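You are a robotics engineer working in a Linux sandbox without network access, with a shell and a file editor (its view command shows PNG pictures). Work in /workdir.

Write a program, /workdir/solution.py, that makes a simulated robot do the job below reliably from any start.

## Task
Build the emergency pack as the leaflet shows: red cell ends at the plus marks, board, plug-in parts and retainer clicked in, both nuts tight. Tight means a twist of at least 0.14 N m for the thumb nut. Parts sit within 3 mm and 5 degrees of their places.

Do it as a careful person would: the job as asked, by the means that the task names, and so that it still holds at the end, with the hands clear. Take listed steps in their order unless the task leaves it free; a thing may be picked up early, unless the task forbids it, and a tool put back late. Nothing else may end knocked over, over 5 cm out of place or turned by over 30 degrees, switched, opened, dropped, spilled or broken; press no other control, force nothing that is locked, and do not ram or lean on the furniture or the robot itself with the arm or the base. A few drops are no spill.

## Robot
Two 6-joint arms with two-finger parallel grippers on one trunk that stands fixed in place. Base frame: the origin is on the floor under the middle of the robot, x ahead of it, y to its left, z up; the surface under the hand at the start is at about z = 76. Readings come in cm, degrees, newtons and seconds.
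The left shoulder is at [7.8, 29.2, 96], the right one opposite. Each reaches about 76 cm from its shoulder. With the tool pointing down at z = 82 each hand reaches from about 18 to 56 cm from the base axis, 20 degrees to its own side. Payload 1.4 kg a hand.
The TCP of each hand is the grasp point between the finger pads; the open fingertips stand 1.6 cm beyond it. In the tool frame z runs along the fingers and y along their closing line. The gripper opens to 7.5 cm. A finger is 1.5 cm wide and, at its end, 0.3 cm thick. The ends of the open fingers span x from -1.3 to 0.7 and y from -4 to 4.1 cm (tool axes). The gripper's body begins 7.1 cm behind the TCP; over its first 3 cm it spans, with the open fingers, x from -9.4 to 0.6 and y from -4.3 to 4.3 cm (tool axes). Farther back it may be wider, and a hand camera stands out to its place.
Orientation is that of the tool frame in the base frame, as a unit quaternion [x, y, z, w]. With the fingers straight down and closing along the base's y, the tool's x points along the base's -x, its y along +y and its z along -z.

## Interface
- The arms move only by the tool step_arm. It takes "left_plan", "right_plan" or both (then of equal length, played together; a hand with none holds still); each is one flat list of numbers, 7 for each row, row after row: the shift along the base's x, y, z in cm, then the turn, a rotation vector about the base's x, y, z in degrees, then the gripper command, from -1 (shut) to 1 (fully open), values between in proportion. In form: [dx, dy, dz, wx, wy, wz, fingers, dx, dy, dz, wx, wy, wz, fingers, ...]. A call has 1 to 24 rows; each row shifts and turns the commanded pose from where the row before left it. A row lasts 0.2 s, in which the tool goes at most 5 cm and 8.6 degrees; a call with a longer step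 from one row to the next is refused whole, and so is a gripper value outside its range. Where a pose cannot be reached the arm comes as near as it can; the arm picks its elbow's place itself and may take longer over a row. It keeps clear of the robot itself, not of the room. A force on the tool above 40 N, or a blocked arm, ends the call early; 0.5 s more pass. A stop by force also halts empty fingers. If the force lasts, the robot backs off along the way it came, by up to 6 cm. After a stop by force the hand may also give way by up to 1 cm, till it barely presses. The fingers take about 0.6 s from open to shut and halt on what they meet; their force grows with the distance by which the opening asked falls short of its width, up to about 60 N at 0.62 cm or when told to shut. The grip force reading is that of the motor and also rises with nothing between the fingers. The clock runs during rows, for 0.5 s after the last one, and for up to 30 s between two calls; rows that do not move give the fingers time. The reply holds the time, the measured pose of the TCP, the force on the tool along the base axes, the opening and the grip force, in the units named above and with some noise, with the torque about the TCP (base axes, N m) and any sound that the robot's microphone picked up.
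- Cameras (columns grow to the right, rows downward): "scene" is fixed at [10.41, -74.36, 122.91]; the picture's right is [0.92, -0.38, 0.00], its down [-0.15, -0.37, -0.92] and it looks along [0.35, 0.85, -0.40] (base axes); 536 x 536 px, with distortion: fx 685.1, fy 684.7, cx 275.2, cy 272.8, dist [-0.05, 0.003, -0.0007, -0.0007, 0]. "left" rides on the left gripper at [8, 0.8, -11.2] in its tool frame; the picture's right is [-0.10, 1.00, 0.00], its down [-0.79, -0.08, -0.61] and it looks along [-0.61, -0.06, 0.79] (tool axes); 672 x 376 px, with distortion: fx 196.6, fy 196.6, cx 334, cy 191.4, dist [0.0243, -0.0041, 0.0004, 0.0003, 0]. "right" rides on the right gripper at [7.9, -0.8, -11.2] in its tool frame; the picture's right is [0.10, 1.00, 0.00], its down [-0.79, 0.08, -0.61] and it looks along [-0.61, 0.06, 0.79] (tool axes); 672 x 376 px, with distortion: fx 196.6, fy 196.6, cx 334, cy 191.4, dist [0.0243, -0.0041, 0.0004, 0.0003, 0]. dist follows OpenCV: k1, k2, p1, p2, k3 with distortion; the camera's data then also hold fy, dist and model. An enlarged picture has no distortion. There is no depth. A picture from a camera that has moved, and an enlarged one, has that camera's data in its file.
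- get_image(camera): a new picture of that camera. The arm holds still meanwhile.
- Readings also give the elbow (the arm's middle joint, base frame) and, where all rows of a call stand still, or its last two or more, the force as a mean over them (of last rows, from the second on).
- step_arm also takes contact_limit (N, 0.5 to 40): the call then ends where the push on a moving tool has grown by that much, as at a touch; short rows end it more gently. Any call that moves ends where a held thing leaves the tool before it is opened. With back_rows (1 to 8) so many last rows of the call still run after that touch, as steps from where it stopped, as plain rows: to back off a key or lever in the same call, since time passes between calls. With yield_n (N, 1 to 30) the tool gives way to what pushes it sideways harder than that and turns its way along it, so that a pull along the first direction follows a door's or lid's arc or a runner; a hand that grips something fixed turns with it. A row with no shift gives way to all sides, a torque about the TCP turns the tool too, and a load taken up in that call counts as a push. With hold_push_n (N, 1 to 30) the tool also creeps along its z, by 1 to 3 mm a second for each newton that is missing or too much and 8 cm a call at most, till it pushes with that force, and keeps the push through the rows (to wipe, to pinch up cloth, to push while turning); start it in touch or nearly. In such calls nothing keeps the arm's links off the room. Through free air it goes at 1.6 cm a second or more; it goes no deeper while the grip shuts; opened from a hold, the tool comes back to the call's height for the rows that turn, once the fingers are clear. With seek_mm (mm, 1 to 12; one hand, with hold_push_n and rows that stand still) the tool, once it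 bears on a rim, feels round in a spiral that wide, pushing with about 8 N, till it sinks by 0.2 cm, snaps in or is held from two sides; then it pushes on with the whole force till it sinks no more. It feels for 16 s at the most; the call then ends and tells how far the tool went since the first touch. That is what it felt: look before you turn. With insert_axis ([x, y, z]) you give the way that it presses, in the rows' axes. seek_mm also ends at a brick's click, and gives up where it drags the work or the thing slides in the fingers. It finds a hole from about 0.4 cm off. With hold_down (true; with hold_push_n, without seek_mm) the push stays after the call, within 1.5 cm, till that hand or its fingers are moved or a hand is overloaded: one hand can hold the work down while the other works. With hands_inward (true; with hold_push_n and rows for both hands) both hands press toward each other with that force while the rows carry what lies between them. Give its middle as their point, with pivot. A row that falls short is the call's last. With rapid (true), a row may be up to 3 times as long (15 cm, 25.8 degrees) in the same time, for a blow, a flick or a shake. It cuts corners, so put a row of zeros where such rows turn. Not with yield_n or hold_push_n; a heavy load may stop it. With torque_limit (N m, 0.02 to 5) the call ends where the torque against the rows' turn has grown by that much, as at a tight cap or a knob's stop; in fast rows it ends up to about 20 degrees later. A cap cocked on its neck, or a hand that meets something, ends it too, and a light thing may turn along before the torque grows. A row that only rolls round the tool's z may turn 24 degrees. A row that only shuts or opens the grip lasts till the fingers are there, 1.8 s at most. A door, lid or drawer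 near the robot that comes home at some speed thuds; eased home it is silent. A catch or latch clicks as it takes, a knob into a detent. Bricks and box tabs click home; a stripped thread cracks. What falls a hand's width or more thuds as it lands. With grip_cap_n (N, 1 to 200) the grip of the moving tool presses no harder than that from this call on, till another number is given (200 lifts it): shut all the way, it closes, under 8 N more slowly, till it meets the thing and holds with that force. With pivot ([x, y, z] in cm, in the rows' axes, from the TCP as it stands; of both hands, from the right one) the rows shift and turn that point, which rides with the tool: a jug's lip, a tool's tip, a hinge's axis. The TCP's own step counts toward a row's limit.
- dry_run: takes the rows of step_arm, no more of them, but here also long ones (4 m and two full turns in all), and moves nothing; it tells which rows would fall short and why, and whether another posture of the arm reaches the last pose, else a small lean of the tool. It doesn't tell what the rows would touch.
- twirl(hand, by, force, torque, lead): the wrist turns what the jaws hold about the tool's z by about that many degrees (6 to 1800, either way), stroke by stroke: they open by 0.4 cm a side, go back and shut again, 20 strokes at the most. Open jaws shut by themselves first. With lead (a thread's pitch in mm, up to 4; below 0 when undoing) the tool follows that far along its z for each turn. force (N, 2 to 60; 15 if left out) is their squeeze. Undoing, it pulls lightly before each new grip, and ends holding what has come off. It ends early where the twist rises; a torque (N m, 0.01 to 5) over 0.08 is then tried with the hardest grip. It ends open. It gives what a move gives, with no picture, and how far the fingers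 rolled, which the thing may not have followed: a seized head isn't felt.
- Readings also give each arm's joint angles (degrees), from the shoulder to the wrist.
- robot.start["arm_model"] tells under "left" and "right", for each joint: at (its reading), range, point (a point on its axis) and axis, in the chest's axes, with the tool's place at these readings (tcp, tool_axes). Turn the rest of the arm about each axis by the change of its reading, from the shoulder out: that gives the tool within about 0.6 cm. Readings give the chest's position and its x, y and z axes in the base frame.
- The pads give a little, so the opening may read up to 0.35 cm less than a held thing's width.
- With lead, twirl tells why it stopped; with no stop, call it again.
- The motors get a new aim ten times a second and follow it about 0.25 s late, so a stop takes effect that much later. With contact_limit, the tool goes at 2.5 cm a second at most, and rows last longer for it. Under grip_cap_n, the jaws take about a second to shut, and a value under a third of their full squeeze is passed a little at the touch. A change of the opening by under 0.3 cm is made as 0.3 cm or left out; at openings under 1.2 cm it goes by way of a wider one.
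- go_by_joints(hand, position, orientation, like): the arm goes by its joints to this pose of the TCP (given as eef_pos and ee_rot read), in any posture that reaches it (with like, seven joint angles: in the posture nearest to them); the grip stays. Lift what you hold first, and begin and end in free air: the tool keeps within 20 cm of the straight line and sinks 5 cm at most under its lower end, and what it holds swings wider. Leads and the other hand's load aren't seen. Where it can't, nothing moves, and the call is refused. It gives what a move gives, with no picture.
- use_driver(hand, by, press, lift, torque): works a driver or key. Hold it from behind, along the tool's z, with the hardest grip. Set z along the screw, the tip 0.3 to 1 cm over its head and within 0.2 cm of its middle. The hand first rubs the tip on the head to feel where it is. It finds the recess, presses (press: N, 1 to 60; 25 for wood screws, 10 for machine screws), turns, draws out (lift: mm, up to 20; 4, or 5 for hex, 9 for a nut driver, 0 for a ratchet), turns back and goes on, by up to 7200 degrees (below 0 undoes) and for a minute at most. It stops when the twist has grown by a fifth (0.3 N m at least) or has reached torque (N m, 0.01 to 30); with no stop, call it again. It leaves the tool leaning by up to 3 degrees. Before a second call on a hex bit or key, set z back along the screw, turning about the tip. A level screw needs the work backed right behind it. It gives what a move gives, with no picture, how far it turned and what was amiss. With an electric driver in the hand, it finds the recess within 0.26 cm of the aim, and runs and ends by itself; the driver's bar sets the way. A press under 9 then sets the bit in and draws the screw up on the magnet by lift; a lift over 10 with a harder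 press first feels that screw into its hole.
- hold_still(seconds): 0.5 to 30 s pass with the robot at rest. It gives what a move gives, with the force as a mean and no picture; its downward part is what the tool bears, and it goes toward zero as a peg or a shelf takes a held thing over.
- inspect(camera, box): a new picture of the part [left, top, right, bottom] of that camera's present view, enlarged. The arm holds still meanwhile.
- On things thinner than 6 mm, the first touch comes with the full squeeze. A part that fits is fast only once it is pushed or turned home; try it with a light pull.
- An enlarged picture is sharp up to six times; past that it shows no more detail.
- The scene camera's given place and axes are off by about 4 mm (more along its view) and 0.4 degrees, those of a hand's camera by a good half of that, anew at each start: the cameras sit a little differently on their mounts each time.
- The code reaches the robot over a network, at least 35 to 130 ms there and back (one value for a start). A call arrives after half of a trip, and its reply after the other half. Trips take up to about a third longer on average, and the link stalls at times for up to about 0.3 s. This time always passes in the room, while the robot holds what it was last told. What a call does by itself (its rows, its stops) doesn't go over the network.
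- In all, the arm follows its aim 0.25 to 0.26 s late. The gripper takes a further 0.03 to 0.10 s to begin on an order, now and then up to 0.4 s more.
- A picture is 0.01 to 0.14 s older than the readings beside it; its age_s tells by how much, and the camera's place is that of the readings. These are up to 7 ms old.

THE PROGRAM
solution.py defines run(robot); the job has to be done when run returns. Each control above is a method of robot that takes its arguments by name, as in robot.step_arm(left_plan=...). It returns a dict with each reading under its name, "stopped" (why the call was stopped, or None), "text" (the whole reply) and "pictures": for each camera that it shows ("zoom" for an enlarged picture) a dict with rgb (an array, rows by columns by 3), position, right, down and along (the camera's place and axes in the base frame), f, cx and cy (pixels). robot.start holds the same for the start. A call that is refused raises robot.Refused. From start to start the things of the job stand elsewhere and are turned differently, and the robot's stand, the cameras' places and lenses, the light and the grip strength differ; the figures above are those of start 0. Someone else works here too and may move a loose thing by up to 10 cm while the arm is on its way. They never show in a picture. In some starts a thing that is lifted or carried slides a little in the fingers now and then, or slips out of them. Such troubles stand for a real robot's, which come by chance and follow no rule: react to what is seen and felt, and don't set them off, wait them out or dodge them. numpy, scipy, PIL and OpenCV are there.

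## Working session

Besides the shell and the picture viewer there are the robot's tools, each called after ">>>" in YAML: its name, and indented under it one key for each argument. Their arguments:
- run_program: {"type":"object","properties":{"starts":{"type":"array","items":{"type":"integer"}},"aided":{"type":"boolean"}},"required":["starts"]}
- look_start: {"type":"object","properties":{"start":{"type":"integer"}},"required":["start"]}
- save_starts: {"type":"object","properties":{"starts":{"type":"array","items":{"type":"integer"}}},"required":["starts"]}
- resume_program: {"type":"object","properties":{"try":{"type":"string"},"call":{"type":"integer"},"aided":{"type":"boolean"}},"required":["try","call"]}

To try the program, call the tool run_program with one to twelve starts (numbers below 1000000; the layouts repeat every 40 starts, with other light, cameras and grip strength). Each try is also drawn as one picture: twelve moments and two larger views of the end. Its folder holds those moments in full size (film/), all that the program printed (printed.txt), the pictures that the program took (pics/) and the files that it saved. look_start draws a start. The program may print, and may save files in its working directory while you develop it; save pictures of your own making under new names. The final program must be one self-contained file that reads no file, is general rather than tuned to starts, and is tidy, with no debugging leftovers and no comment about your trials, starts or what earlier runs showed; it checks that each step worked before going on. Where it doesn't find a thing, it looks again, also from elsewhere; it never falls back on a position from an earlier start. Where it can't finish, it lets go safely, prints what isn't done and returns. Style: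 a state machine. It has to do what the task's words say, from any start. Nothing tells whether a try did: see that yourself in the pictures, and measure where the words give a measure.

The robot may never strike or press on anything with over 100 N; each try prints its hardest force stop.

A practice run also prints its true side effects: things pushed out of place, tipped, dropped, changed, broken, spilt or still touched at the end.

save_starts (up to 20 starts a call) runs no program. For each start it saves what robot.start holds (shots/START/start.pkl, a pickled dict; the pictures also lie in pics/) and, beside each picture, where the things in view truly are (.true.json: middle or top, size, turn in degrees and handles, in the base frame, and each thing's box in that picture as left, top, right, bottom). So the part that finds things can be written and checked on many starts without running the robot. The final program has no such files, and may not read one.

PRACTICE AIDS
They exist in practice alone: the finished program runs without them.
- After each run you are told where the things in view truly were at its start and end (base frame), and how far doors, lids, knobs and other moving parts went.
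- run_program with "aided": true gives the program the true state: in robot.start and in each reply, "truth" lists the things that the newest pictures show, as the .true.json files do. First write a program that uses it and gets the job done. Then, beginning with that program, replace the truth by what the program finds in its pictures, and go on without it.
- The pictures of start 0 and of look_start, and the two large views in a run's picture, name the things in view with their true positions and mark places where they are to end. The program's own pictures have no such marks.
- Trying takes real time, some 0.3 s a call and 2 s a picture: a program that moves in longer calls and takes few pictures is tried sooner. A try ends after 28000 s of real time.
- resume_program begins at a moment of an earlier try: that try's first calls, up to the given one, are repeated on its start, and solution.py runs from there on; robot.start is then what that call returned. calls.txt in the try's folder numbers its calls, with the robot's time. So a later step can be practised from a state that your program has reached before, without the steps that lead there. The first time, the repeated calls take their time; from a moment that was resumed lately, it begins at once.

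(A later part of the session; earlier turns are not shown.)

```bash
cd /workdir && cat src/c_models.py src/d_vision.py
```

```text
# ------------------------------------------------------------------ models
# The case's origin is the middle of its underside; its +x end takes the board.

POST_X, STUD_TOP, POST_TOP = 12.7, 4.95, 3.6
CELL_BAY_X, CELL_PITCH, CELL_RADIUS = -7.5, 2.8, 0.725
BOARD_X, BOARD_Z = 4.4, 0.5
CELL_XS = [CELL_BAY_X + k * CELL_PITCH for k in (-1, 0, 1)]

# Plug-in parts: place along the board, half sizes of the plug.
PLUGS = {"selector": (-3.6, 0.4, 0.5), "fuse": (-5.8, 0.3, 1.15), "mains": (6.0, 0.35, 0.95),
         "lamp": (4.0, 0.35, 0.7), "button": (2.0, 0.3, 0.3)}


def add_clips(shape, x, floor, saddle):
    for y in (-1.75, 1.75):
        shape.block(x, y, 0.75, 0.254, floor, saddle)
        section = [(0.75, floor), (1.06, floor), (1.06, saddle + 0.9), (0.907, saddle + 0.9), (0.75, saddle + 0.68)]
        for k in (-1, 1):
            shape.prism(*[[[x + k * u, v, z] for u, z in section] for v in (y - 0.254, y + 0.254)])


def add_plug(shape, x, half_x, half_y, length):
    tip = rectangle(x - half_x + 0.08, x + half_x - 0.08, 0.08 - half_y, half_y - 0.08, 0)
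    shape.prism(tip, rectangle(x - half_x, x + half_x, -half_y, half_y, 0.12))
    return shape.block(x, 0, half_x, half_y, 0.12, length, foot=False)


def case_shape():
    shape = Shape().frame(0, 0, 13.79, 2.69, 0.21, 0, 1.3, 0.2, 0.095, 0.11)
    shape.box(-14, 14, -2.9, 2.9, 0, 0.2, edges=False)
    for k in (-1, 1):
        x = k * POST_X
        shape.cylinder(x, 0, 0.55, 0.2, POST_TOP).cylinder(x, 0, 0.25, POST_TOP, STUD_TOP - 0.15, head=False)
        shape.prism(circle(x, 0, 0.25, STUD_TOP - 0.15), circle(x, 0, 0.15, STUD_TOP), True, foot=False)
        section = [(7.04, 0.2), (7.35, 0.2), (7.35, 1.19), (7.2, 1.19), (7.04, 0.99)]
        shape.prism(*[[[BOARD_X + k * u, y, z] for u, z in section] for y in (-2.6, 2.6)])
        shape.box(BOARD_X - 7.04, BOARD_X + 7.04, *sorted((k * 1.9, k * 2.6)), 0.2, BOARD_Z)
        shape.frame(CELL_BAY_X + k * CELL_PITCH / 2, 0, 0.31, 0.71, 0.116, 0.2, 0.8, 0.2, 0.095, 0.11)
    for x in CELL_XS:
        add_clips(shape, x, 0.2, 0.4)
        arm = np.array([[0.14, 0.14, 0], [0.59, 0.14, 0], [0.59, -0.14, 0]])
        shape.outline(np.vstack([arm @ rz(90 * k) for k in range(4)]) + [x, 0.82, 0.2])
    return shape


def board_shape():
    shape = Shape().block(0, 0, 7, 2.5, 0, 0.2).block(-0.8, 0, 1.09, 1.09, 0.2, 2.08)
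    shape.block(-0.8, 0, 0.6, 1.11, 0.2, 2.1)
    for x, half_x, half_y in PLUGS.values():
        shape.frame(x, 0, half_x + 0.12, half_y + 0.12, 0.11, 0.2, 1.0, 0.2)
        shape.outline(rectangle(x - 0.86, x + 0.86, -half_y - 0.72, half_y + 0.72, 0.2))
    for x, y in ((-3.8, 1.8), (2.0, 1.8), (2.0, -1.8)):
        shape.cylinder(x, y, 0.4, 0.2, 0.88)
    return shape


def plug_shape(name):
    _, half_x, half_y = PLUGS[name]
    shape = add_plug(Shape(), 0, half_x, half_y, 0.7)
    if name != "button":
        return shape.block(0, 0, half_x + 0.2, half_y + 0.2, 0.7, 2.0)
    shape.cylinder(0, 0, 0.55, 0.7, 3.25)
    return shape.prism(circle(0, 0, 0.55, 3.25), circle(0, 0, 0.4, 3.4), True, foot=False)


def retainer_shape():
    shape = Shape().block(0, 0, 3.6, 0.9, 1.68, 1.95).block(0, 0, 1.8, 0.52, 1.95, 2.9)
    for k in (-1, 1):
        add_plug(shape, k * CELL_PITCH / 2, 0.2, 0.6, 1.68)
    return shape


def cover_shape():
    shape = Shape().block(0, 0, 14, 2.9, 0, 2.6)
    for x, radius in ((-POST_X, 0.32), (POST_X, 0.32), (6.4, 0.67)):
        shape.outline(circle(x, 0, radius, 2.6))
    return shape.outline(rectangle(-10.5, 4.45, 0.67, 2.3, 2.6))


def nut_shape():
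    return Shape().cylinder(0, 0, 1.08, 0, 1.3).outline(circle(0, 0, 0.27, 1.3, 12))


def cell_shape():
    """A cell lies along its y, with the red end at +y."""
    along_z = Shape().cylinder(0, 0, CELL_RADIUS, -2.5, 1.27).cylinder(0, 0, CELL_RADIUS, 1.27, 2.48)
    return Shape().add(along_z, pose(rotation=rx(-90)))


def rest_shape():
    shape = Shape().block(0, 0, 6.5, 3.2, 0, 0.4)
    for x in (-4, 0, 4):
        add_clips(shape, x, 0.4, 0.8)
    return shape


def block_shape():
    shape = Shape().block(0, 0, 10, 7, 0, 0.6)
    for x, name in zip(range(-8, 9, 4), ("fuse", "selector", "button", "lamp", "mains")):
        shape.frame(x, 3.5, PLUGS[name][1] + 0.05, PLUGS[name][2] + 0.05, 0.25, 0.6, 1.2, 0.6, 0.01, 0.1)
    for k in (-1, 1):
        shape.frame(k * CELL_PITCH / 2, -3.5, 0.25, 0.65, 0.25, 0.6, 1.2, 0.6, 0.01, 0.1)
    return shape


# Sections of a finger in the tool frame: z, back x, front x, inner and outer y beyond half the opening.
FINGER = np.array([[1.6, -0.45, 0.62, 0.0, 0.28], [0.3, -1.62, 0.62, 0.0, 0.52],
                   [-1.16, -3.0, 0.63, 0.1, 0.76], [-4.5, -6.3, 0.63, 0.16, 2.16]])


def fingers_shape(opening):
    shape = Shape()
    for k in (-1, 1):
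        sections = [rectangle(back, front, *sorted((k * (opening / 2 + inner), k * (opening / 2 + outer))), z)
                    for z, back, front, inner, outer in FINGER]
        for i in range(3):
            shape.prism(sections[i], sections[i + 1], foot=i == 0, head=False)
    shape.edges = [edge[:4] + (True,) for edge in shape.edges]
    return shape


SHAPES = {"case": case_shape(), "board": board_shape(), "retainer": retainer_shape(), "cover": cover_shape(),
          "nut": nut_shape(), "cell": cell_shape(), "rest": rest_shape(), "block": block_shape(),
          **{name: plug_shape(name) for name in PLUGS}}


# ------------------------------------------------------------------ vision

class View:
    """A picture without distortion, with the pose of its camera (x right, y down, z ahead)."""

    def __init__(self, picture, camera):
        self.rgb = picture["rgb"]
        self.f, self.centre = float(picture["f"]), np.array([picture["cx"], picture["cy"]], float) + PIXEL_SHIFT
        if "dist" in picture:
            square = np.array([[self.f, 0, self.centre[0]], [0, self.f, self.centre[1]], [0, 0, 1]])
            lens = square.copy()
            lens[1, 1] = picture.get("fy", self.f)
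            self.rgb = cv2.undistort(self.rgb, lens, np.array(picture["dist"], float), None, square)
        self.size = np.array(self.rgb.shape[1::-1])
        self.camera = camera
        self.smooth = cv2.GaussianBlur(self.rgb.astype(np.float32), (0, 0), 0.8)
        self.screens = []        # shapes in front of the scene: (shape, pose in the camera's frame, margin)
        self._slopes = {}

    def pixels(self, points):
        """Pixels of points given in the camera's frame."""
        return points[..., :2] / np.maximum(points[..., 2:], 0.1) * self.f + self.centre

    def project(self, points):
        return self.pixels(apply(inv(self.camera), points))

    def ray(self, pixels):
        flat = (np.asarray(pixels, float) - self.centre) / self.f
        return np.concatenate([flat, np.ones_like(flat[..., :1])], -1) @ self.camera[:3, :3].T

    def on_plane(self, pixels, z):
        ray, eye = self.ray(pixels), self.camera[:3, 3]
        return eye + ray * ((z - eye[2]) / np.minimum(ray[..., 2:], -1e-3))

    def within(self, pixels, border=3):
        return ((pixels > border) & (pixels < self.size - 1 - border)).all(-1)

    def screened(self, points):
        """Which points, in the camera's frame, lie behind the fingers or what they hold."""
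        hidden = np.zeros(len(points), bool)
        for shape, T, margin in self.screens:
            back = inv(T)
            hidden |= shape.hides(apply(back, points), back[:3, 3], margin)
        return hidden

    def colours(self, pixels):
        pixels = np.asarray(pixels, np.float32)
        grid = pixels.reshape(-1, pixels.shape[-2], 2) if pixels.ndim > 2 else pixels.reshape(-1, 1, 2)
        found = cv2.remap(self.smooth, grid, None, cv2.INTER_LINEAR, borderMode=cv2.BORDER_REPLICATE)
        return found.reshape(pixels.shape[:-1] + (3,))

    def slopes(self, slack):
        """For eight directions, how much of an edge lies within about `slack` pixels (0 to 1)."""
        slack = max(1, int(round(slack)))
        if slack not in self._slopes:
            level = self.smooth.mean(2) + 25.0
            gx, gy = (cv2.Sobel(self.smooth, cv2.CV_32F, *d, ksize=3) / 8 for d in ((1, 0), (0, 1)))
            xx, xy, yy = (gx * gx).mean(2), (gx * gy).mean(2), (gy * gy).mean(2)
            strength = np.sqrt(xx + yy) / level
            strength = strength ** 2 / (strength ** 2 + EDGE_CONTRAST ** 2)
            direction = 0.5 * np.arctan2(2 * xy, xx - yy)
            disc = cv2.getStructuringElement(cv2.MORPH_ELLIPSE, (slack // 2 * 2 + 1,) * 2)
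            maps = []
            for k in range(8):
                along = strength * np.cos(direction - k * math.pi / 8) ** 8
                maps.append(cv2.GaussianBlur(cv2.dilate(along.astype(np.float32), disc), (0, 0), 0.5 * slack))
            self._slopes[slack] = np.array(maps)
        return self._slopes[slack]


PIXEL_SHIFT = -0.5
EDGE_CONTRAST = 0.015
EDGE_BLUR = 3.5


def visible_edges(shape, T, view, spacing=6.0, most=900):
    """Points on the edges of a shape at pose T that the view shows, about `spacing` pixels apart."""
    M = inv(view.camera) @ T
    eye = inv(M)[:3, 3]
    distance = np.linalg.norm(shape.corners() - eye, axis=1)
    index, fraction = shape.samples(eye, spacing * 0.5 * (distance.min() + distance.mean()) / view.f)
    points = shape.points(index, fraction)[0]
    seen = apply(M, points)
    keep = np.flatnonzero((seen[:, 2] > 1) & view.within(view.pixels(seen)))
    keep = keep[::1 + len(keep) // (2 * most)]
    keep = keep[~shape.hides(points[keep], eye)]
    keep = keep[~view.screened(seen[keep])]
    return index[keep], fraction[keep]


def distinct(pixels, normals, ranks, spacing):
    """Which edge points have no stronger edge running so close that the two blur into one."""
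    first, second = cKDTree(pixels).query_pairs(0.6 * spacing + EDGE_BLUR, output_type="ndarray").T
    apart = pixels[second] - pixels[first]
    across = np.abs((apart * normals[first]).sum(1))
    merged = (np.abs((normals[first] * normals[second]).sum(1)) > 0.9) & (across < EDGE_BLUR)
    merged &= np.linalg.norm(apart, axis=1) ** 2 - across ** 2 < (0.6 * spacing) ** 2
    keep = np.ones(len(pixels), bool)
    keep[first[merged & (ranks[first] < ranks[second] - 0.1)]] = False
    keep[second[merged & (ranks[second] < ranks[first] - 0.1)]] = False
    return keep


def edge_points(shape, T, view, spacing=6.0, most=900):
    """The distinct edge points of a shape, with their pixels and normals in the view."""
    index, fraction = visible_edges(shape, T, view, spacing, most)
    points, directions = shape.points(index, fraction)
    pixels, normals = edge_pixels(points, directions, T, view)
    keep = distinct(pixels, normals, shape.ranks(index, apply(inv(T), view.camera[:3, 3])), spacing)
    return points[keep], pixels[keep], normals[keep]


def edge_pixels(points, directions, T, view):
    """Pixels of edge points, and the normals of their edges in the picture."""
    M = inv(view.camera) @ T
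    pixels = view.pixels(apply(M, points))
    along = view.pixels(apply(M, points + 0.01 * directions)) - pixels
    along /= np.linalg.norm(along, axis=1)[:, None] + 1e-9
    return pixels, np.column_stack([-along[:, 1], along[:, 0]])


def edge_candidates(view, pixels, normals, reach):
    """Offsets along the normals at which the picture has an edge, and their weights."""
    steps = np.arange(-reach - 2, reach + 3, dtype=float)
    tangents = np.column_stack([normals[:, 1], -normals[:, 0]])
    line = pixels[:, None] + steps[None, :, None] * normals[:, None]
    rows = [view.colours(line + k * tangents[:, None]) for k in (-1.5, 0, 1.5)]
    profile = sum(rows) / 3
    across = np.sqrt(((profile[:, 2:] - profile[:, :-2]) ** 2).mean(2)) / 2
    lengthwise = np.sqrt(((rows[2] - rows[0])[:, 1:-1] ** 2).mean(2)) / 3
    before, here, after = across[:, :-2], across[:, 1:-1], across[:, 2:]
    peak = (here >= before) & (here > after) & (lengthwise[:, 1:-1] < 0.6 * here)
    offsets = steps[2:-2] + 0.5 * (before - after) / np.minimum(before - 2 * here + after, -1e-6) * peak
    strength = here / (profile[:, 2:-2].mean(2) + 25.0)
    return offsets, peak * strength ** 2 / (strength ** 2 + EDGE_CONTRAST ** 2)


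def nudge(T, step):
    """A pose moved by a shift and a turn in its own axes."""
    return T @ pose(step[:3], rot(step[3:]))


class Fit:
    """A pose found in pictures, the share of the edges that agree, and its information matrix."""

    def __init__(self, T, support=0.0, information=None, count=0):
        self.pose, self.support, self.information, self.count = T, support, information, count


def fit_edges(shape, T, views, spread, reaches=(8, 4, 3), prior=None):
    """Refine a pose till the shape's edges lie on those of the views.

    `spread` tells how far, along and about its own axes, it may lie from `prior`.
    """
    prior = T if prior is None else prior
    stiffness = np.diag(1.0 / np.square(spread)) if np.ndim(spread) == 1 else np.linalg.inv(spread)
    result = Fit(T, information=stiffness)
    for reach in reaches:
        found = []
        for view in views:
            points, pixels, normals = edge_points(shape, T, view)
            if len(points) >= 6:
                found.append((view, points, pixels, normals) + edge_candidates(view, pixels, normals, reach))
        if not found:
            return result
        for width in (0.6 * reach, 0.45 * reach, 0.33 * reach, 0.25 * reach):
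            width = max(width, 0.8)
            off = inv(prior) @ T
            H, g = stiffness.copy(), -stiffness @ np.append(off[:3, 3], rotvec(off))
            agree = []
            for view, points, pixels, normals, offsets, weights in found:
                M = inv(view.camera) @ T
                seen = apply(M, points)
                errors = offsets - ((view.pixels(seen) - pixels) * normals).sum(1)[:, None]
                merit = weights / (1 + (errors / width) ** 2) ** 2
                best = np.arange(len(points)), merit.argmax(1)
                error, weight = errors[best], merit[best]
                pull = np.column_stack([normals, -(normals * seen[:, :2]).sum(1) / seen[:, 2]])
                pull = (pull * view.f / seen[:, 2:]) @ M[:3, :3]
                J = np.hstack([pull, np.radians(np.cross(points, pull))])
                weight = weight * min(0.5, 60.0 / len(points))
                H += J.T @ (J * weight[:, None])
                g += J.T @ (weight * error)
                agree.append(weights[best] * np.exp(-0.5 * (error / 1.5) ** 2))
            T = nudge(T, np.linalg.solve(H, g))
        agree = np.concatenate(agree)
        result = Fit(T, float(agree.mean()), H, len(agree))
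    return result


def search_edges(shape, poses, view, reach, slack=3.0, keep=3, bonus=None):
    """The best of the given poses, each tried with level shifts of up to `reach`."""
    maps = view.slopes(slack)
    ranked = []
    for T in poses:
        points, pixels, normals = edge_points(shape, T, view, 8.0, 200)
        if len(points) < 6:
            continue
        bins = np.round(np.arctan2(normals[:, 1], normals[:, 0]) * 8 / math.pi).astype(int) % 8
        placed = apply(T, points)
        per_x, per_y = (view.project(placed + 0.1 * axis) * 10 - pixels * 10 for axis in (X, Y))
        step = 0.9 * slack / np.median(np.maximum(np.hypot(*per_x.T), np.hypot(*per_y.T)))
        line = np.arange(-math.ceil(reach / step), math.ceil(reach / step) + 1) * step
        shifts = np.array(np.meshgrid(line, line)).reshape(2, -1).T
        shifts = shifts[np.hypot(*shifts.T) <= reach + step / 2]
        at = pixels + shifts[:, :1, None] * per_x + shifts[:, 1:, None] * per_y
        u, v = (np.clip(at[..., k] + 0.5, 0, view.size[k] - 1).astype(np.int32) for k in (0, 1))
        scores = maps[bins, v, u].mean(1)
        if bonus is not None:
            scores = scores + bonus(T, shifts)
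        best = scores.argmax()
        ranked.append((float(scores[best]), shifted(T, np.append(shifts[best], 0))))
    ranked.sort(key=lambda item: -item[0])
    return ranked[:keep]
```

```bash
cd /workdir && cat src/e_arm.py src/f_parts.py
```

```text
# -------------------------------------------------------------------- arms

class Trouble(Exception):
    """A step did not work out."""


PLAY = np.array([0.1, 0.0, 0.0, 0.0, 0.08, 0.0])
FULL_OPENING = 7.5


class Kinematics:
    """What lies between an arm's readings and its true pose: offsets, sag and the camera's seat."""

    USUAL = np.array([0, 0, 0, 0, 0, 0, 0, 0.03, 0.08, 0.7, 0.3, 0, 0, 0, 0, 0, 0, 0], float)
    SPREAD = np.array([1, 1.5, 1.5, 2.5, 2.5, 4, 1e-3, 0.06, 0.12, 0.35, 0.7, 1e-3, 0.02, 0.04, 0.08, 0.2, 0.2, 0.2])

    def __init__(self, side):
        self.side, self.seat, self.errors = side, camera_mount(side), self.USUAL.copy()

    @property
    def mount(self):
        return nudge(self.seat, self.errors[12:])

    def drift(self, q, play):
        return self.errors[:6] + self.errors[6:12] * gravity_torques(self.side, q) - play

    def tool(self, q, play):
        return forward(self.side, q + self.drift(q, play))

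    def reading(self, T, play):
        """The joint readings at which the tool truly has pose T."""
        true = inverse(self.side, T)
        return true - self.drift(true - self.drift(true, play), play)


class Arm:
    """One arm with its hand and camera. Poses given to it and by it are true ones."""

    def __init__(self, robot, side):
        self.robot, self.side = robot, side
        self.kinematics = Kinematics(side)
        self.q, self.play = None, np.zeros(6)
        self.note(robot.start)
        self.grip = self.opening
        self.load = None         # the thing in the hand

    def note(self, reply):
        self.read = pose(reply[self.side + "_eef_pos"], Rotation.from_quat(reply[self.side + "_ee_rot"]).as_matrix())
        q = inverse(self.side, self.read)
        if self.q is not None:
            self.play = np.clip(self.play + q - self.q, -PLAY, PLAY)
        self.q = q
        self.opening = reply[self.side + "_opening"]
        self.force = np.array(reply.get(self.side + "_mean force", reply[self.side + "_force"]))
        return reply

    @property
    def pose(self):
        return self.kinematics.tool(self.q, self.play)

    @property
    def camera(self):
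        return self.pose @ self.kinematics.mount

    def reading_for(self, T):
        q = self.kinematics.reading(T, self.play)
        if np.isnan(q).any():
            raise Trouble("a pose lies out of reach")
        change = q - self.q
        return q + np.where(np.abs(change) > 0.3 * PLAY, np.sign(change) * PLAY - self.play, 0)

    def rows(self, rows, **options):
        """Play rows of shift and turn with the present grip, till they end or are stopped."""
        fingers = float(np.clip(2 * self.grip / FULL_OPENING - 1, -1, 1))
        for first in range(0, len(rows), 24):
            plan = [float(v) for row in rows[first:first + 24] for v in (*row, fingers)]
            reply = self.note(self.robot.step_arm(**{self.side + "_plan": plan}, **options))
            if reply["stopped"]:
                break
        return reply

    def through(self, angles, step=3.5, turn=7.5, **options):
        """Go through these joint readings, in rows of at most `step` and `turn`."""
        rows, q, here = [], self.q, self.read
        for goal in angles:
            way = [forward(self.side, q + (goal - q) * f) for f in np.linspace(0, 1, 9)]
            lengths = np.linalg.norm([gap(a, b) for a, b in zip(way, way[1:])], axis=2)
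            count = max(1, math.ceil(8 * (lengths / [step, turn]).max()))
            for f in np.arange(1, count + 1) / count:
                there = forward(self.side, q + (goal - q) * f)
                rows.append(np.concatenate(gap(here, there)))
                here = there
            q = goal
        return self.rows(rows, **options)

    def line(self, T, step=1.5, turn=6.0, **options):
        """Go straight to a pose."""
        shift, twist = gap(self.read, forward(self.side, self.reading_for(T)))
        count = max(1, math.ceil(np.linalg.norm(shift) / step), math.ceil(np.linalg.norm(twist) / turn))
        return self.rows([np.append(shift, twist) / count] * count, **options)

    def settle(self, T, within=0.05, tries=4):
        """Go straight to a pose and take up what the soft joints leave over."""
        for _ in range(tries):
            shift, twist = gap(self.pose, T)
            if np.linalg.norm(shift) < within and np.linalg.norm(twist) < 10 * within:
                break
            self.line(T)

    def fingers(self, opening, **options):
        self.grip = opening
        return self.rows([np.zeros(6)], **options)

    def rest(self, seconds=0.5):
        return self.note(self.robot.hold_still(seconds=seconds))


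# ------------------------------------------------------------------- parts

def grid(*axes):
    return np.stack(np.meshgrid(*axes, indexing="ij"), -1).reshape(-1, len(axes)).astype(float)


def finger_points():
    """Points on the rims of both fingers: x, z, side, share of the spare opening, and thickness."""
    points = []
    for z in (1.6, 1.35, 1.1, 0.8, 0.5, 0.2, -0.2, -0.6, -1.1, -1.6, -2.2, -2.9, -3.7, -4.5):
        back, front, _, outer = (np.interp(-z, -FINGER[:, 0], FINGER[:, k]) for k in range(1, 5))
        for x in np.linspace(back, front, 4 if z == 1.6 else 2):
            points += [(x, z, side, share, share * outer) for side in (-1, 1) for share in (0, 0.5, 1)]
    return np.array(points).T


FINGER_POINTS = finger_points()
BODY_POINTS = np.vstack([grid([-9.4, 0.6], np.linspace(-4.3, 4.3, 6), [-7.1, -10.1, -14]),
                         grid(np.linspace(-7.9, -0.9, 5), [-4.3, 4.3], [-7.1]),
                         grid([-8.5, -0.5], [-4, 0, 4], [-18, -22]), grid([3, 5.5], [-1, 1], [-12]),
                         grid([-1.3, 1.3], [-2.1, 0, 2.1], [-2.2, 0.6]) @ ry(37.7) + [7.95, 0, -11.22]])


def place_fingers(widths, spare):
    """Finger points in the tool frame, as they sweep from `widths` to `spare` more on each side."""
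    x, z, side, share, thickness = FINGER_POINTS
    y = side * (np.asarray(widths, float)[..., None] / 2 + share * spare + thickness)
    return np.stack(np.broadcast_arrays(x, y, z), -1)


def carried(poses, points):
    """Points given in the frames of an array of poses."""
    return points @ poses[:, :3, :3].transpose(0, 2, 1) + poses[:, None, :3, 3]


class Kind:
    """What a sort of thing is like: how it can lie, its symmetry and where it can be pinched."""

    def __init__(self, name, rests, others=(), turns=(0,), spin=None, pinches=()):
        self.name, self.shape = name, SHAPES[name]
        self.rests = list(rests)                      # rotations in which it may be put down
        self.lies = self.rests + list(others)         # and in which it may be found
        self.turns = [pose(rotation=rz(a)) for a in turns]
        self.spin = spin                              # of a round thing: its axis, and one across it
        self.pinches = pinches                        # point, closing axis, width, depths, cost
        self.corners = self.shape.corners()
        low, high = self.corners.min(0), self.corners.max(0)
        self.centre, self.radius = (low + high) / 2, float(np.linalg.norm(high - low) / 2)
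        self.hull = grid(*[np.linspace(a, b, 2 + int((b - a) / 1.5)) for a, b in zip(low, high)])
        self._grasps = None

    def lying(self, rotation, place, floor=TABLE_Z):
        """Its pose when it lies so turned, with its middle over `place`."""
        middle = rotation @ self.centre
        return pose([place[0] - middle[0], place[1] - middle[1], floor - (self.corners @ rotation[2]).min()], rotation)

    def squared(self, T, across=None):
        """The pose of a round thing, spun till its cross axis is level or lies along `across`."""
        if self.spin is None:
            return T
        axis, cross = (T[:3, :3] @ v for v in self.spin)
        if across is None and abs(axis[2]) > 0.8:
            return T
        wanted = np.cross(axis, Z) if across is None else across
        angle = math.degrees(math.atan2(np.cross(cross, wanted) @ axis, cross @ wanted))
        return T @ pose(rotation=rot(self.spin[0] * angle))

    def grasps(self):
        """Tool poses in the thing's frame, with their widths and costs."""
        if self._grasps is None:
            found = []
            for point, axis, width, depths, cost in self.pinches:
                first = unit(np.cross(axis, Z)) if abs(axis[2]) < 0.9 else X
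                for angle, sign, depth in itertools.product(range(0, 360, 5), (-1, 1), depths):
                    z, y = rot(axis * angle) @ first, sign * axis
                    if self.rests[1:] or self.lies[1:] or self.spin or z[2] < -0.55:
                        R = np.column_stack([np.cross(y, z), y, z])
                        tip = [0.0 if self.name == "nut" else 0.085, 0.0, 1.6 - depth]
                        found.append((pose(point - R @ tip, R), width, cost + max(depths) - depth))
            poses, widths, costs = (np.array(column) for column in zip(*found))
            hand = np.concatenate([place_fingers(widths + 0.26, 0.3),
                                   np.broadcast_to(BODY_POINTS, (len(poses),) + BODY_POINTS.shape)], 1)
            free = np.array([self.shape.depth_inside(p).max() < -0.08 for p in carried(poses, hand)])
            self._grasps = poses[free], widths[free], costs[free]
        return self._grasps


def all_kinds():
    level, on_head = np.eye(3), rx(180)
    wide, narrow = [ry(90), ry(-90)], [rx(90), rx(-90)]
    around = [rz(a) @ X for a in range(0, 180, 30)]
    kinds = [Kind("rest", [level]), Kind("block", [level])]
    for name, (_, half_x, half_y) in PLUGS.items():
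        if name == "button":
            pinches = [((0, 0, z), axis, 1.1, depths, cost) for axis in (X, Y)
                       for z, depths, cost in ((2.0, (0.0, 0.2, 0.35), 0.0), (2.7, (0.3,), 0.2))]
            pinches.append(((0, 0, 1.7), Z, 3.4, (0.0, 0.3), 1.5))
            kinds.append(Kind(name, [level] + wide, [on_head], range(0, 360, 90), (Z, Y), pinches))
        else:
            pinches = [((0, 0, 1.35), Y, 2 * half_y + 0.4, (0.0, 0.15, 0.3), 0.0),
                       ((0, 0, 1.35), X, 2 * half_x + 0.4, (0.0, 0.3), 0.0), ((0, 0, 1.0), Z, 2.0, (0.0, 0.3), 1.0)]
            kinds.append(Kind(name, [level] + wide, [narrow[0], on_head], (0, 180), None, pinches))
    pinches = [((0, 0, 2.5), X, 3.6, (0.0, 0.15, 0.3), 0.0), ((0, 0, 2.5), Y, 1.04, (0.3,), 0.0),
               ((0, 0, 0.85), X, 3.2, (0.0, 0.35), 0.5), ((0, 0, 2.29), Z, 1.22, (0.3,), 1.5)]
    kinds.append(Kind("retainer", [level] + narrow, [on_head], (0, 180), None, pinches))
    pinches = [((0, 0, 0), X, 2 * CELL_RADIUS, (0.22, 0.45), 0.0), ((0, 0, 0), Y, 5.1, (0.1, 0.4), 1.0)]
    kinds.append(Kind("cell", [level], [], (0,), (Y, X), pinches))
    pinches = [((0, 0, 0.65), axis, 2.16, (0.0, 0.35), 0.0) for axis in around] + [((0, 0, 0.65), Z, 1.3, (0.4,), 1.0)]
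    kinds.append(Kind("nut", [level], [wide[0]], range(0, 360, 30), (Z, Y), pinches))
    pinches = [((-0.8, 0, 1.5), axis, 2.2, (0.1, 0.4, 0.8), 0.0) for axis in (X, Y)]
    kinds.append(Kind("board", [level], pinches=pinches))
    pinches = [((x, 0, 1.5), Y, 5.8, (0.3, 0.9), 0.15 * abs(x)) for x in range(-8, 9, 4)]
    kinds.append(Kind("cover", [level], pinches=pinches))
    pinches = [((x, 0, 0.7), Y, 5.8, (0.1, 0.5), 0.1 * abs(x)) for x in range(-8, 9, 4)]
    pinches += [((k * POST_X, 0, 2.8), axis, 1.1, (0.5,), 2.0) for k in (-1, 1) for axis in around]
    kinds.append(Kind("case", [level], pinches=pinches))
    return {kind.name: kind for kind in kinds}


KINDS = all_kinds()


class Thing:
    """A thing on the bench. A part has a seat: its pose, when fitted, in the frame of its host."""

    def __init__(self, name, kind, host=None, seat=None):
        self.name, self.kind = name, KINDS[kind]
        self.host, self.seat = host, seat
        self.pose = None         # where it was last seen
        self.sharp = False       # whether that pose was measured, or is only a rough place
        self.fitted = False
        self.in_hand = None      # its pose in the tool frame while it is held

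    @property
    def middle(self):
        return apply(self.pose, self.kind.centre)

    @property
    def home(self):
        return self.host.pose @ self.seat


def all_things():
    """The case, its parts in the leaflet's order, and the fixtures."""
    case = Thing("case", "case")
    board = Thing("board", "board", case, pose([BOARD_X, 0, BOARD_Z]))
    things = [case, board] + [Thing(name, name, board, pose([x, 0, 0.3])) for name, (x, _, _) in PLUGS.items()]
    things += [Thing(f"cell {k + 1}", "cell", case, pose([x, 0, 0.4 + CELL_RADIUS])) for k, x in enumerate(CELL_XS)]
    things += [Thing("retainer", "retainer", case, pose([CELL_BAY_X, 0, 0.2])),
               Thing("cover", "cover", case, pose([0, 0, 1.3]))]
    things += [Thing(f"nut {k + 1}", "nut", case, pose([x, 0, 3.9])) for k, x in enumerate((POST_X, -POST_X))]
    return {thing.name: thing for thing in things + [Thing("rest", "rest"), Thing("block", "block")]}
```

```bash
cd /workdir && cat src/g_planning.py; cat py; cat ex2.py; cat devlib.py
```

```text
# ---------------------------------------------------------------- planning

CHART_LOW, CHART_CELLS, CHART_STEP = np.array([0.0, -75.0]), (1000, 1500), 0.1
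TRUNK_X, TRUNK_Y = 15.0, 45.0
NEVER = 1e6
TRANSFER_COST = 3.0


def chart_cells(points):
    cells = ((points[..., :2] - CHART_LOW) / CHART_STEP + 0.5).astype(np.int32)
    return np.clip(cells[..., 0], 0, CHART_CELLS[0] - 1), np.clip(cells[..., 1], 0, CHART_CELLS[1] - 1)


def paint(chart, points, value):
    """Fill the outline of some points on a chart of the table."""
    cells = np.round((points[:, 1::-1] - CHART_LOW[::-1]) / CHART_STEP * 16).astype(np.int32)
    cv2.fillConvexPoly(chart, cv2.convexHull(cells), float(value), cv2.LINE_8, 4)


class Ground:
    """The heights of all that stands on the table, and the free room between."""

    def __init__(self, solids, table, reserved=None):
        self.heights = np.full(CHART_CELLS, TABLE_Z, np.float32)
        for corners in sorted(solids, key=lambda c: c[:, 2].max()):
            paint(self.heights, corners, corners[:, 2].max())
        paint(self.heights, rectangle(0, TRUNK_X, -TRUNK_Y, TRUNK_Y, 0), 130.0)
        self.near, self.wide = (cv2.dilate(self.heights, np.ones((k, k), np.uint8)) for k in (7, 21))
        free = ((self.heights <= TABLE_Z) & table).astype(np.uint8)
        if reserved is not None:
            paint(free, reserved, 0)
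        self.room = cv2.distanceTransform(free, cv2.DIST_L2, 5) * CHART_STEP

    @staticmethod
    def above(chart, points):
        """The least height of each set of points over a chart."""
        return (points[..., 2] - chart[chart_cells(points)]).min(-1)

    def hand_cost(self, tools, widths, spare=0.22):
        """What speaks against each of these tool poses for a grip: NEVER where the hand would touch."""
        costs = np.zeros(len(tools))
        for first in range(0, len(tools), 4000):
            part = slice(first, first + 4000)
            T = tools[part].astype(np.float32)
            body = carried(T, BODY_POINTS.astype(np.float32))
            over = self.above(self.wide, body)
            tight = self.above(self.heights, carried(T, place_fingers(widths[part], spare + 0.05).astype(np.float32)))
            loose = self.above(self.near, carried(T, place_fingers(widths[part], spare + 0.3).astype(np.float32)))
            costs[part] = (NEVER * ((tight < 0.07) | (over < 0.4)) + 1.5 * (loose < 0.07) + np.maximum(1.2 - over, 0)
                           + 0.3 * np.maximum(21 - np.minimum(body[..., 0].min(1), T[:, 0, 3] - 2), 0))
        return costs


def reach_cost(arm, tools):
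    """What speaks against each of these tool poses for an arm: NEVER where it can't get there and back up."""
    raised = tools.copy()
    raised[:, 2, 3] += 2.5
    room = np.full(len(tools), 99.0)
    for T in (tools, raised):
        q = inverse(arm.side, T) - arm.kinematics.errors[:6]
        room = np.minimum(room, np.nan_to_num(np.minimum(q - JOINT_LOW, JOINT_HIGH - q).min(-1), nan=-99.0))
    return NEVER * (room < 2.5) + (np.maximum(16 - room, 0) / 10) ** 2


def grip_costs(arms, ground, tools, widths, most_lean=57.0):
    """The cost of each tool pose for each arm."""
    lean = np.degrees(np.arccos(np.clip(-tools[:, 2, 2], -1, 1)))
    costs = np.full((len(arms), len(tools)), NEVER)
    tried = np.flatnonzero((lean < most_lean) & (np.abs(tools[:, 2, 1]) < 0.45))
    reach = np.array([reach_cost(arm, tools[tried]) for arm in arms])
    reached = reach.min(0) < NEVER
    tried = tried[reached]
    costs[:, tried] = (reach[:, reached] + ground.hand_cost(tools[tried], widths[tried])
                       + 1.5 * (lean[tried] / most_lean) ** 4 + 0.01 * lean[tried] + 4 * np.abs(tools[tried, 2, 1]))
    return costs


def radius_cost(side, places, best=38.0):
    radius = np.linalg.norm(places[..., :2] - arm_base(side)[:2], axis=-1)
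    return (np.maximum(radius - best, 0) / 5) ** 2 + (np.maximum(28 - radius, 0) / 4) ** 2


def free_places(thing, ground):
    """Poses in which a thing could be put down, for either arm or for both, and their costs."""
    kind, spots = thing.kind, grid(np.arange(22, 62, 2.0), np.arange(-56, 57, 2.0))
    left, right = (radius_cost(side, spots) for side in SIDE)
    detour = 0.02 * np.linalg.norm(spots - thing.middle[:2], axis=1) + 0.4 * np.maximum(27 - spots[:, 0], 0)
    poses, costs = [], []
    for rest, yaw in itertools.product(kind.rests, range(0, 360, 30)):
        R = rz(yaw) @ rest
        room = ground.room[chart_cells(spots[:, None] + ((kind.hull - kind.centre) @ R.T)[:, :2])].min(1)
        cost = NEVER * (room < 1.2) + 0.25 * np.maximum(7 - room, 0) + np.maximum(2.5 - room, 0) + detour
        chosen = set()
        for reach in (left, right, 0.5 * (left + right)):
            best = (cost + reach).argmin()
            chosen |= {best, (cost + reach + NEVER * (np.linalg.norm(spots - spots[best], axis=1) < 9)).argmin()}
        poses += [kind.lying(R, spots[k]) for k in chosen if cost[k] < NEVER]
        costs += [0.5 * cost[k] for k in chosen if cost[k] < NEVER]
    return np.array(poses).reshape(-1, 4, 4), np.array(costs)


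class Plan:
    """The cheapest way to bring a thing to one of its goals, if need be by putting it down in between."""

    def __init__(self, thing, arms, ground, goals, goal_lean):
        self.thing, self.arms, self.ground = thing, arms, ground
        self.grasps, self.widths, self.grasp_costs = thing.kind.grasps()
        self.places, self.place_costs = free_places(thing, ground)
        self.goal_lean = goal_lean
        if goals is None:
            self.values, self.goals = self.place_costs, np.empty((0, 4, 4))
            self.to_go = (self.costs(self.places) + self.values[:, None, None]).min(0, initial=NEVER)
            return
        self.goals = np.array(goals)
        self.to_go = self.costs(self.goals, goal_lean).min(0)
        between = self.costs(self.places)
        for _ in range(3):
            again = (between + self.to_go + self.grasp_costs).min((1, 2), initial=NEVER)
            self.values = again + self.place_costs + TRANSFER_COST
            self.to_go = np.minimum(self.to_go, (between + self.values[:, None, None]).min(0, initial=NEVER))

    def costs(self, places, most_lean=57.0):
        """Costs by place, arm and grasp."""
        tools = (places[:, None] @ self.grasps).reshape(-1, 4, 4)
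        costs = grip_costs(self.arms, self.ground, tools, np.tile(self.widths, len(places)), most_lean)
        return costs.reshape(len(self.arms), len(places), len(self.grasps)).transpose(1, 0, 2)

    def picks(self):
        """Ways to pick the thing up where it lies, best first: cost, arm, tool pose and width."""
        here = self.thing.kind.squared(self.thing.pose)
        costs = self.costs(here[None])[0] + self.grasp_costs + self.to_go
        order = zip(*np.unravel_index(np.argsort(costs, axis=None), costs.shape))
        return [(costs[a, k], self.arms[a], here @ self.grasps[k], self.widths[k])
                for a, k in order if costs[a, k] < NEVER]

    def destinations(self, arm):
        """Where to take the thing as it sits in this hand, best first: cost, pose, and whether it is a goal."""
        kind, held = self.thing.kind, self.thing.in_hand
        spun = inv(held) @ kind.squared(held, Y)
        found = []
        for places, values, lean, final in ((self.goals, 0.0, self.goal_lean + 5, True),
                                            (self.places @ inv(spun), self.values, 60.0, False)):
            tools = places @ inv(held)
            costs = grip_costs([arm], self.ground, tools, np.full(len(tools), arm.opening), lean)[0] + values
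            found += [(cost, place, final) for cost, place in zip(costs, places) if cost < NEVER]
        return sorted(found, key=lambda item: item[0])


def raised_reading(arm, T, height):
    """Joint readings for a pose raised by `height`, or for the nearest that the arm can take."""
    inward = np.append(unit(arm_base(arm.side)[:2] - T[:2, 3]), 0)
    for back in np.arange(0, 20, 0.5):
        q = arm.kinematics.reading(shifted(T, height * Z + back * inward), arm.play)
        if not np.isnan(q).any() and q[2] > JOINT_LOW[2] + 1:
            return np.clip(q, JOINT_LOW + 1, JOINT_HIGH - 1)
    raise Trouble("a pose lies out of reach")


def find_route(arm, ground, goal):
    """Joint readings that lead up, across and down to a tool pose, clear of all on the table."""
    points = [BODY_POINTS, place_fingers(max(arm.opening, arm.grip), 0)[::3]]
    if arm.load is not None:
        points.append(apply(arm.load.in_hand, arm.load.kind.hull))
    points = np.vstack(points)
    start = arm.pose
    least = [max(1.2 - ground.above(ground.wide, apply(T, points)), 0) for T in (start, goal)]
    for extra in (0, 1.5, 3, 5, 8, 11, 15):
        level = max(start[2, 3] + least[0], goal[2, 3] + least[1]) if extra > 3 else 0
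        legs = []
        for T, need in zip((start, goal), least):
            height = min(max(need, level - T[2, 3]) + extra, 22.0)
            legs.append([raised_reading(arm, T, h) for h in np.linspace(0, height, 1 + math.ceil(height / 2.5))])
        first, last = legs[0][-1], legs[1][-1]
        steps = np.linspace(0, 1, 3 + int(np.abs(last - first).max() / 1.5))
        tools = np.array([arm.kinematics.tool(first + (last - first) * f, arm.play) for f in steps])
        if ground.above(ground.wide, carried(tools, points)).min() > 1.0:
            yield legs[0][1:] + legs[1][:0:-1] + [arm.reading_for(goal)]
#!/bin/bash
rm -f /workdir/tmp/*.png; cd /workdir; PYTHONPATH=/workdir:$PYTHONPATH python3 "$@"
"""Experiment helpers on top of the real Arm class."""
import sys, pickle, os, time
sys.path.insert(0,'/workdir')
import devlib; devlib.load(globals())
np.set_printoptions(precision=2,suppress=True,linewidth=200)
START=int(os.getcwd().split('start')[-1].split('_')[0]) if 'start' in os.getcwd() else 0
def arms(robot):
    cal=pickle.load(open('/workdir/tmp/cal.pkl','rb')); A={}
    for s in SIDE:
        A[s]=Arm(robot,s); A[s].kinematics.seat,A[s].kinematics.errors=cal[START,s]
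    return A
def extra(r): return [l for l in r['text'].split('\n') if l and not l.startswith(('t:','left_','right_','chest','left joints','right joints'))]
def say(tag,a,r=None,T=None):
    print(f'{tag}: p',a.pose[:3,3],*(['err',*gap(T,a.pose)] if T is not None else []),'F',a.force,'o',a.opening,*([r['stopped'] or '',*extra(r)] if r else []))
N=[0]
def snap(a,point,width,tag=None):
    c=apply(inv(a.camera),point); u,v=334+196.6*c[0]/c[2],191.4+196.6*c[1]/c[2]; zoom=np.clip(672/(196.6*width/c[2]),1,6)
    w,h=672/zoom,376/zoom; l=float(np.clip(u-w/2,0,672-w)); t=float(np.clip(v-h/2,0,376-h))
    r=a.robot.inspect(camera=a.side,box=[int(l),int(t),int(l+w),int(t+h)]); v=View(r['pictures']['zoom'],a.camera); v.reply=r
    v.screens=[(fingers_shape(a.opening),inv(a.kinematics.mount),0.06)]
    if tag: cv2.imwrite(f'{N[0]:02d}_{tag}.png',v.rgb[:,:,::-1]); N[0]+=1
    return v
def draw(v,items,tag): cv2.imwrite(f'{N[0]:02d}_{tag}.png',devlib.overlay(globals(),v,items,1)); N[0]+=1
def go(a,T): return a.through([a.reading_for(T)])
def truth(name): return pickle.load(open(f'/workdir/runs/007_start{START}/truth.pkl','rb'))[name]
def up(T,h): return shifted(T,[0,0,h])
"""Development helpers: load all src parts into one namespace."""
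import glob, os
def load(ns, upto=None):
    for f in sorted(glob.glob('/workdir/src/*.py')):
        exec(compile(open(f).read(), f, 'exec'), ns)
        if upto and os.path.basename(f).startswith(upto): break

def overlay(ns, view, items, scale=2, label=None):
    """items: (shape, pose[, colour]) drawn as dots on the view."""
    import cv2, numpy as np
    im=cv2.resize(view.rgb[:,:,::-1].copy(),None,fx=scale,fy=scale,interpolation=cv2.INTER_CUBIC)
    for it in items:
        sh,T=it[:2]; col=it[2] if len(it)>2 else (255,0,255)
        p,d=sh.points(*ns['visible_edges'](sh,T,view,4.0,3000))
        if not len(p): continue
        for u,v in (view.project(ns['apply'](T,p))+0.5)*scale-0.5:
            cv2.circle(im,(int(round(u*16)),int(round(v*16))),12,col,-1,cv2.LINE_AA,4)
    if label: cv2.putText(im,label,(5,20),0,0.6,(0,255,255),2)
    return im

def rectify(ns, view, T, z, xr, yr, ppc=60, grid=True):
    import cv2, numpy as np
    xs=np.arange(xr[0],xr[1],1/ppc); ys=np.arange(yr[1],yr[0],-1/ppc)
    P=np.stack(list(np.meshgrid(xs,ys))+[np.full((len(ys),len(xs)),z)],-1)
    uv=view.project(ns['apply'](T,P)).astype(np.float32)
    im=cv2.remap(view.rgb[:,:,::-1].copy(),uv,None,cv2.INTER_CUBIC)
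    if grid:
        for x in range(int(np.ceil(xr[0])),int(xr[1])+1):
            u=int(round((x-xr[0])*ppc)); cv2.putText(im,str(x),(u+2,12),0,0.4,(0,255,255),1)
            for y in range(int(np.ceil(yr[0])),int(yr[1])+1):
                v=int(round((yr[1]-y)*ppc)); cv2.drawMarker(im,(u,v),(0,255,255),cv2.MARKER_CROSS,7,1)
        for y in range(int(np.ceil(yr[0])),int(yr[1])+1): cv2.putText(im,str(y),(2,int(round((yr[1]-y)*ppc))-2),0,0.4,(0,255,255),1)
    return im
```

```bash
cd /workdir && cat solution.py; ls runs; ls runs/011*; ls tmp; cat summ.py; cat shots/0/pics/000_scene.true.json | head -60
```

```text
import sys; sys.path.insert(0,'/workdir')
from ex2 import *
def run(robot):
    A=arms(robot); a=A['right']; b=A['left']; rng=np.random.default_rng(0); log=[]
    go(b,pose([25,44,98],tool_down())); go(a,pose([34,-20,88],tool_down(20)))
    shown=0
    while len(log)<420:
        T=pose([rng.uniform(10,30),rng.uniform(-55,15),rng.uniform(77.5,92)],tool_down(rng.uniform(-180,180),rng.choice([0,rng.uniform(-45,55)])))
        if joint_room('right',T)<2: continue
        q=inverse('right',T); P=[forward('right',a.q+(q-a.q)*f) for f in np.arange(13)/12]
        plan=[float(v) for u,w in zip(P,P[1:]) for v in (*np.concatenate(gap(u,w)),0)]
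        try: r=robot.dry_run(right_plan=plan)
        except robot.Refused as e: print(e); continue
        log.append((P,r['text']))
        if shown<4 and 'short' in r['text']: print(r['text'][:500],[k for k in r]); shown+=1
    pickle.dump(log,open('log.pkl','wb'))
    go(a,pose([36,-8,90],tool_down(0))); go(b,pose([34,22,94],tool_down(-90,35))); b.rest()
    snap(b,apply(a.pose,[2,0,-10]),40,'hand'); go(b,pose([25,44,98],tool_down())); snap(b,apply(b.pose,[0,0,10]),400,'w')
001_start0
003_start0
004_start0
005_start16
006_start0
006_start11
006_start16
006_start3
007_start0
007_start12
007_start16
007_start3
008_start0
009_start0
009_start12
010_start0
011_start16
calls.txt
film
film.png
log.pkl
pics
printed.txt
solution.py
b1.py
b2.py
cal.pkl
case.pkl
case2.pkl
j1.py
j2.py
k1.py
k2.py
k3.py
k4.py
k5.py
kin.pkl
kin0.pkl
p1.py
t1.py
t2.py
t3.py
t4.py
t5.py
t6.py
t7.py
t8.py
t9.py
import pickle, json, glob, numpy as np, sys
for i in range(40):
    try: s=pickle.load(open(f'shots/{i}/start.pkl','rb'))
    except Exception as e: continue
    T={}
    for c in ('scene','left','right'):
        for t in json.load(open(f'shots/{i}/pics/000_{c}.true.json'))['things']:
            T[(t['name'],tuple(t['centre']))]=t
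    print('==',i,len(T),s['left_eef_pos'],s['right_eef_pos'],s['chest position'],s['pictures']['scene']['position'])
    print('  '+'; '.join(f"{t['name'].split()[-1] if 'terminal' not in t['name'] else t['name'][:4]} {t['centre'][0]:.0f},{t['centre'][1]:.0f},{t['centre'][2]:.1f} y{t['yaw']:.0f} t{t['tilt']}" for k,t in sorted(T.items())))
{"time_s": 0.0, "things": [{"name": "pack case", "centre": [39.2, 5.8, 78.5], "size": [28.0, 5.8, 5.0], "yaw": -90.0, "tilt": 0, "foot_top_z": [76.0, 81.0], "box": [194, 272, 303, 393]}, {"name": "battery cell", "centre": [28.8, -13.8, 77.0], "size": [1.4, 5.0, 1.4], "yaw": -136.0, "tilt": 8, "foot_top_z": [76.0, 78.1], "box": [193, 416, 238, 435]}, {"name": "battery cell", "centre": [32.8, -20.2, 77.3], "size": [1.4, 5.0, 1.4], "yaw": 76.0, "tilt": 7, "foot_top_z": [76.3, 78.3], "box": [247, 441, 295, 456]}, {"name": "battery cell", "centre": [47.4, -28.1, 76.7], "size": [1.4, 5.0, 1.4], "yaw": -54.0, "tilt": 0, "foot_top_z": [76.0, 77.4], "box": [415, 445, 444, 483]}, {"name": "pack cover", "centre": [23.3, 9.3, 77.3], "size": [28.0, 5.8, 2.6], "yaw": 94.0, "tilt": 0, "foot_top_z": [76.0, 78.6], "box": [81, 288, 180, 405]}, {"name": "control board", "centre": [51.4, -9.4, 77.0], "size": [14.0, 5.0, 2.1], "yaw": 81.0, "tilt": 0, "foot_top_z": [76.0, 78.1], "box": [337, 342, 413, 406]}, {"name": "fuse carrier", "centre": [46.2, 42.2, 77.1], "size": [1.0, 2.7, 2.0], "yaw": -42.0, "tilt": 90, "foot_top_z": [76.6, 77.6], "box": [204, 235, 219, 245]}, {"name": "current selector", "centre": [24.9, 32.3, 76.6], "size": [1.2, 1.4, 2.0], "yaw": 60.0, "tilt": 90, "foot_top_z": [76.0, 77.2], "box": [101, 274, 113, 284]}, {"name": "test button", "centre": [51.8, 4.7, 76.5], "size": [1.1, 1.1, 3.4], "yaw": -12.0, "tilt": 90, "foot_top_z": [76.0, 77.1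], "box": [314, 318, 337, 327]}, {"name": "lamp terminal", "centre": [30.6, 19.8, 76.5], "size": [1.1, 1.8, 2.0], "yaw": -35.0, "tilt": 90, "foot_top_z": [76.0, 77.1], "box": [150, 298, 166, 310]}, {"name": "mains terminal", "centre": [29.5, 31.7, 76.5], "size": [1.1, 2.3, 2.0], "yaw": -156.0, "tilt": 90, "foot_top_z": [76.0, 77.1], "box": [128, 270, 144, 282]}, {"name": "cell retainer", "centre": [38.3, 32.8, 77.5], "size": [7.2, 1.8, 2.9], "yaw": 163.0, "tilt": 90, "foot_top_z": [76.6, 78.4], "box": [162, 255, 205, 268]}, {"name": "thumb nut", "centre": [31.4, -0.1, 76.6], "size": [2.2, 2.2, 1.3], "yaw": -91.0, "tilt": 0, "foot_top_z": [76.0, 77.3], "box": [193, 357, 210, 371]}, {"name": "thumb nut", "centre": [22.3, -11.1, 76.6], "size": [2.2, 2.2, 1.3], "yaw": -122.0, "tilt": 0, "foot_top_z": [76.0, 77.3], "box": [142, 418, 163, 437]}, {"name": "cell rest", "centre": [29.9, -22.1, 76.8], "size": [13.0, 6.4, 1.7], "yaw": -81.0, "tilt": 0, "foot_top_z": [76.0, 77.7], "box": [196, 430, 312, 527]}, {"name": "kitting block", "centre": [43.8, 35.4, 76.6], "size": [20.0, 14.0, 1.2], "yaw": -117.0, "tilt": 0, "foot_top_z": [76.0, 77.2], "box": [159, 236, 254, 284]}]}
```

View /workdir/start0/pics/000_scene.png

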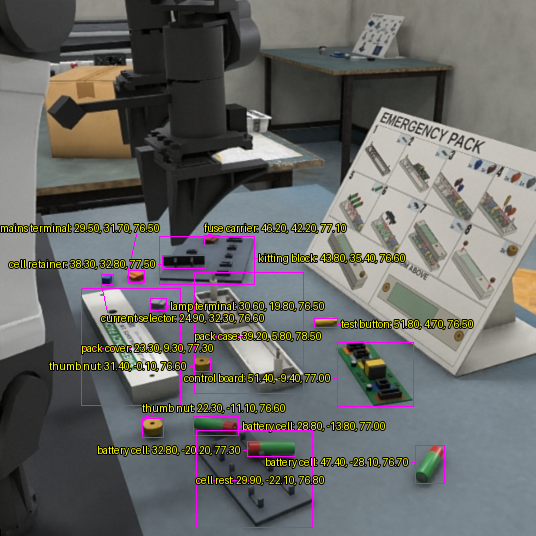

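```bash
cd /workdir && ls runs/004_start0 runs/004_start0/pics | head -70; ls runs/007_start0 | head; cat mont.py; cat tmp/k5.py | head -80
```

```text
runs/004_start0:
000_case_0_1.png
001_bay_0_4.png
002_case_-60_1.png
003_bay_-60_4.png
004_case_-120_1.png
005_bay_-120_4.png
006_case_50_1.png
007_bay_50_4.png
008_ret_0_5.png
009_fuse_0_6.png
010_block_0_2.png
011_main_0_6.png
012_ret_-70_5.png
013_fuse_-70_6.png
014_block_-70_2.png
015_main_-70_6.png
016_ret_70_5.png
017_fuse_70_6.png
018_block_70_2.png
019_main_70_6.png
020_board_120_1.png
021_board_120_3.png
022_own1.png
023_side1.png
024_sidez1.png
025_own-1.png
026_side-1.png
027_sidez-1.png
028_back-1.png
029_backz-1.png
030_back1.png
031_backz1.png
calls.txt
film
film.png
log.pkl
pics
printed.txt
solution.py

runs/004_start0/pics:
000_left.json
000_left.png
000_right.json
000_right.png
000_scene.json
000_scene.png
005_left.json
005_left.png
008_zoom.json
008_zoom.png
012_left.json
012_left.png
015_zoom.json
015_zoom.png
019_left.json
019_left.png
022_zoom.json
022_zoom.png
026_left.json
026_left.png
029_zoom.json
029_zoom.png
033_zoom.json
033_zoom.png
036_zoom.json
036_zoom.png
040_zoom.json
040_zoom.png
000_fing.png
001_c.png
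002_c.png
003_c.png
004_c.png
005_c.png
006_c.png
007_c.png
008_c.png
009_d.png
import sys, cv2, numpy as np
def mont(files, out, cols=3, scale=1.0):
    ims=[cv2.imread(f) if isinstance(f,str) else f for f in files]
    ims=[cv2.resize(i,None,fx=scale,fy=scale,interpolation=cv2.INTER_CUBIC if scale>1 else cv2.INTER_AREA) for i in ims]
    h=max(i.shape[0] for i in ims); w=max(i.shape[1] for i in ims)
    rows=(len(ims)+cols-1)//cols
    M=np.zeros((rows*h,cols*w,3),np.uint8)
    for k,i in enumerate(ims):
        M[(k//cols)*h:(k//cols)*h+i.shape[0],(k%cols)*w:(k%cols)*w+i.shape[1]]=i
    cv2.imwrite(out,M)
if __name__=='__main__':
    mont(sys.argv[4:],sys.argv[1],int(sys.argv[2]),float(sys.argv[3]))
from k2 import *
from exlib import mount
print(camera_mount('left')-mount('left'))
q=np.array([30,30,80,50,100,40.]); print(gravity_torques('left',q),torques('left',q),inverse('left',forward('left',q)),inverse('right',np.array([forward('right',q)]*2)))
out={}
for key in D:
    x,E,R=fit(key,('off','sag','back')); out[key]=(D[key]['M'],np.concatenate([x[:12],x[18:24]]))
pickle.dump(out,open('tmp/cal.pkl','wb'))
```

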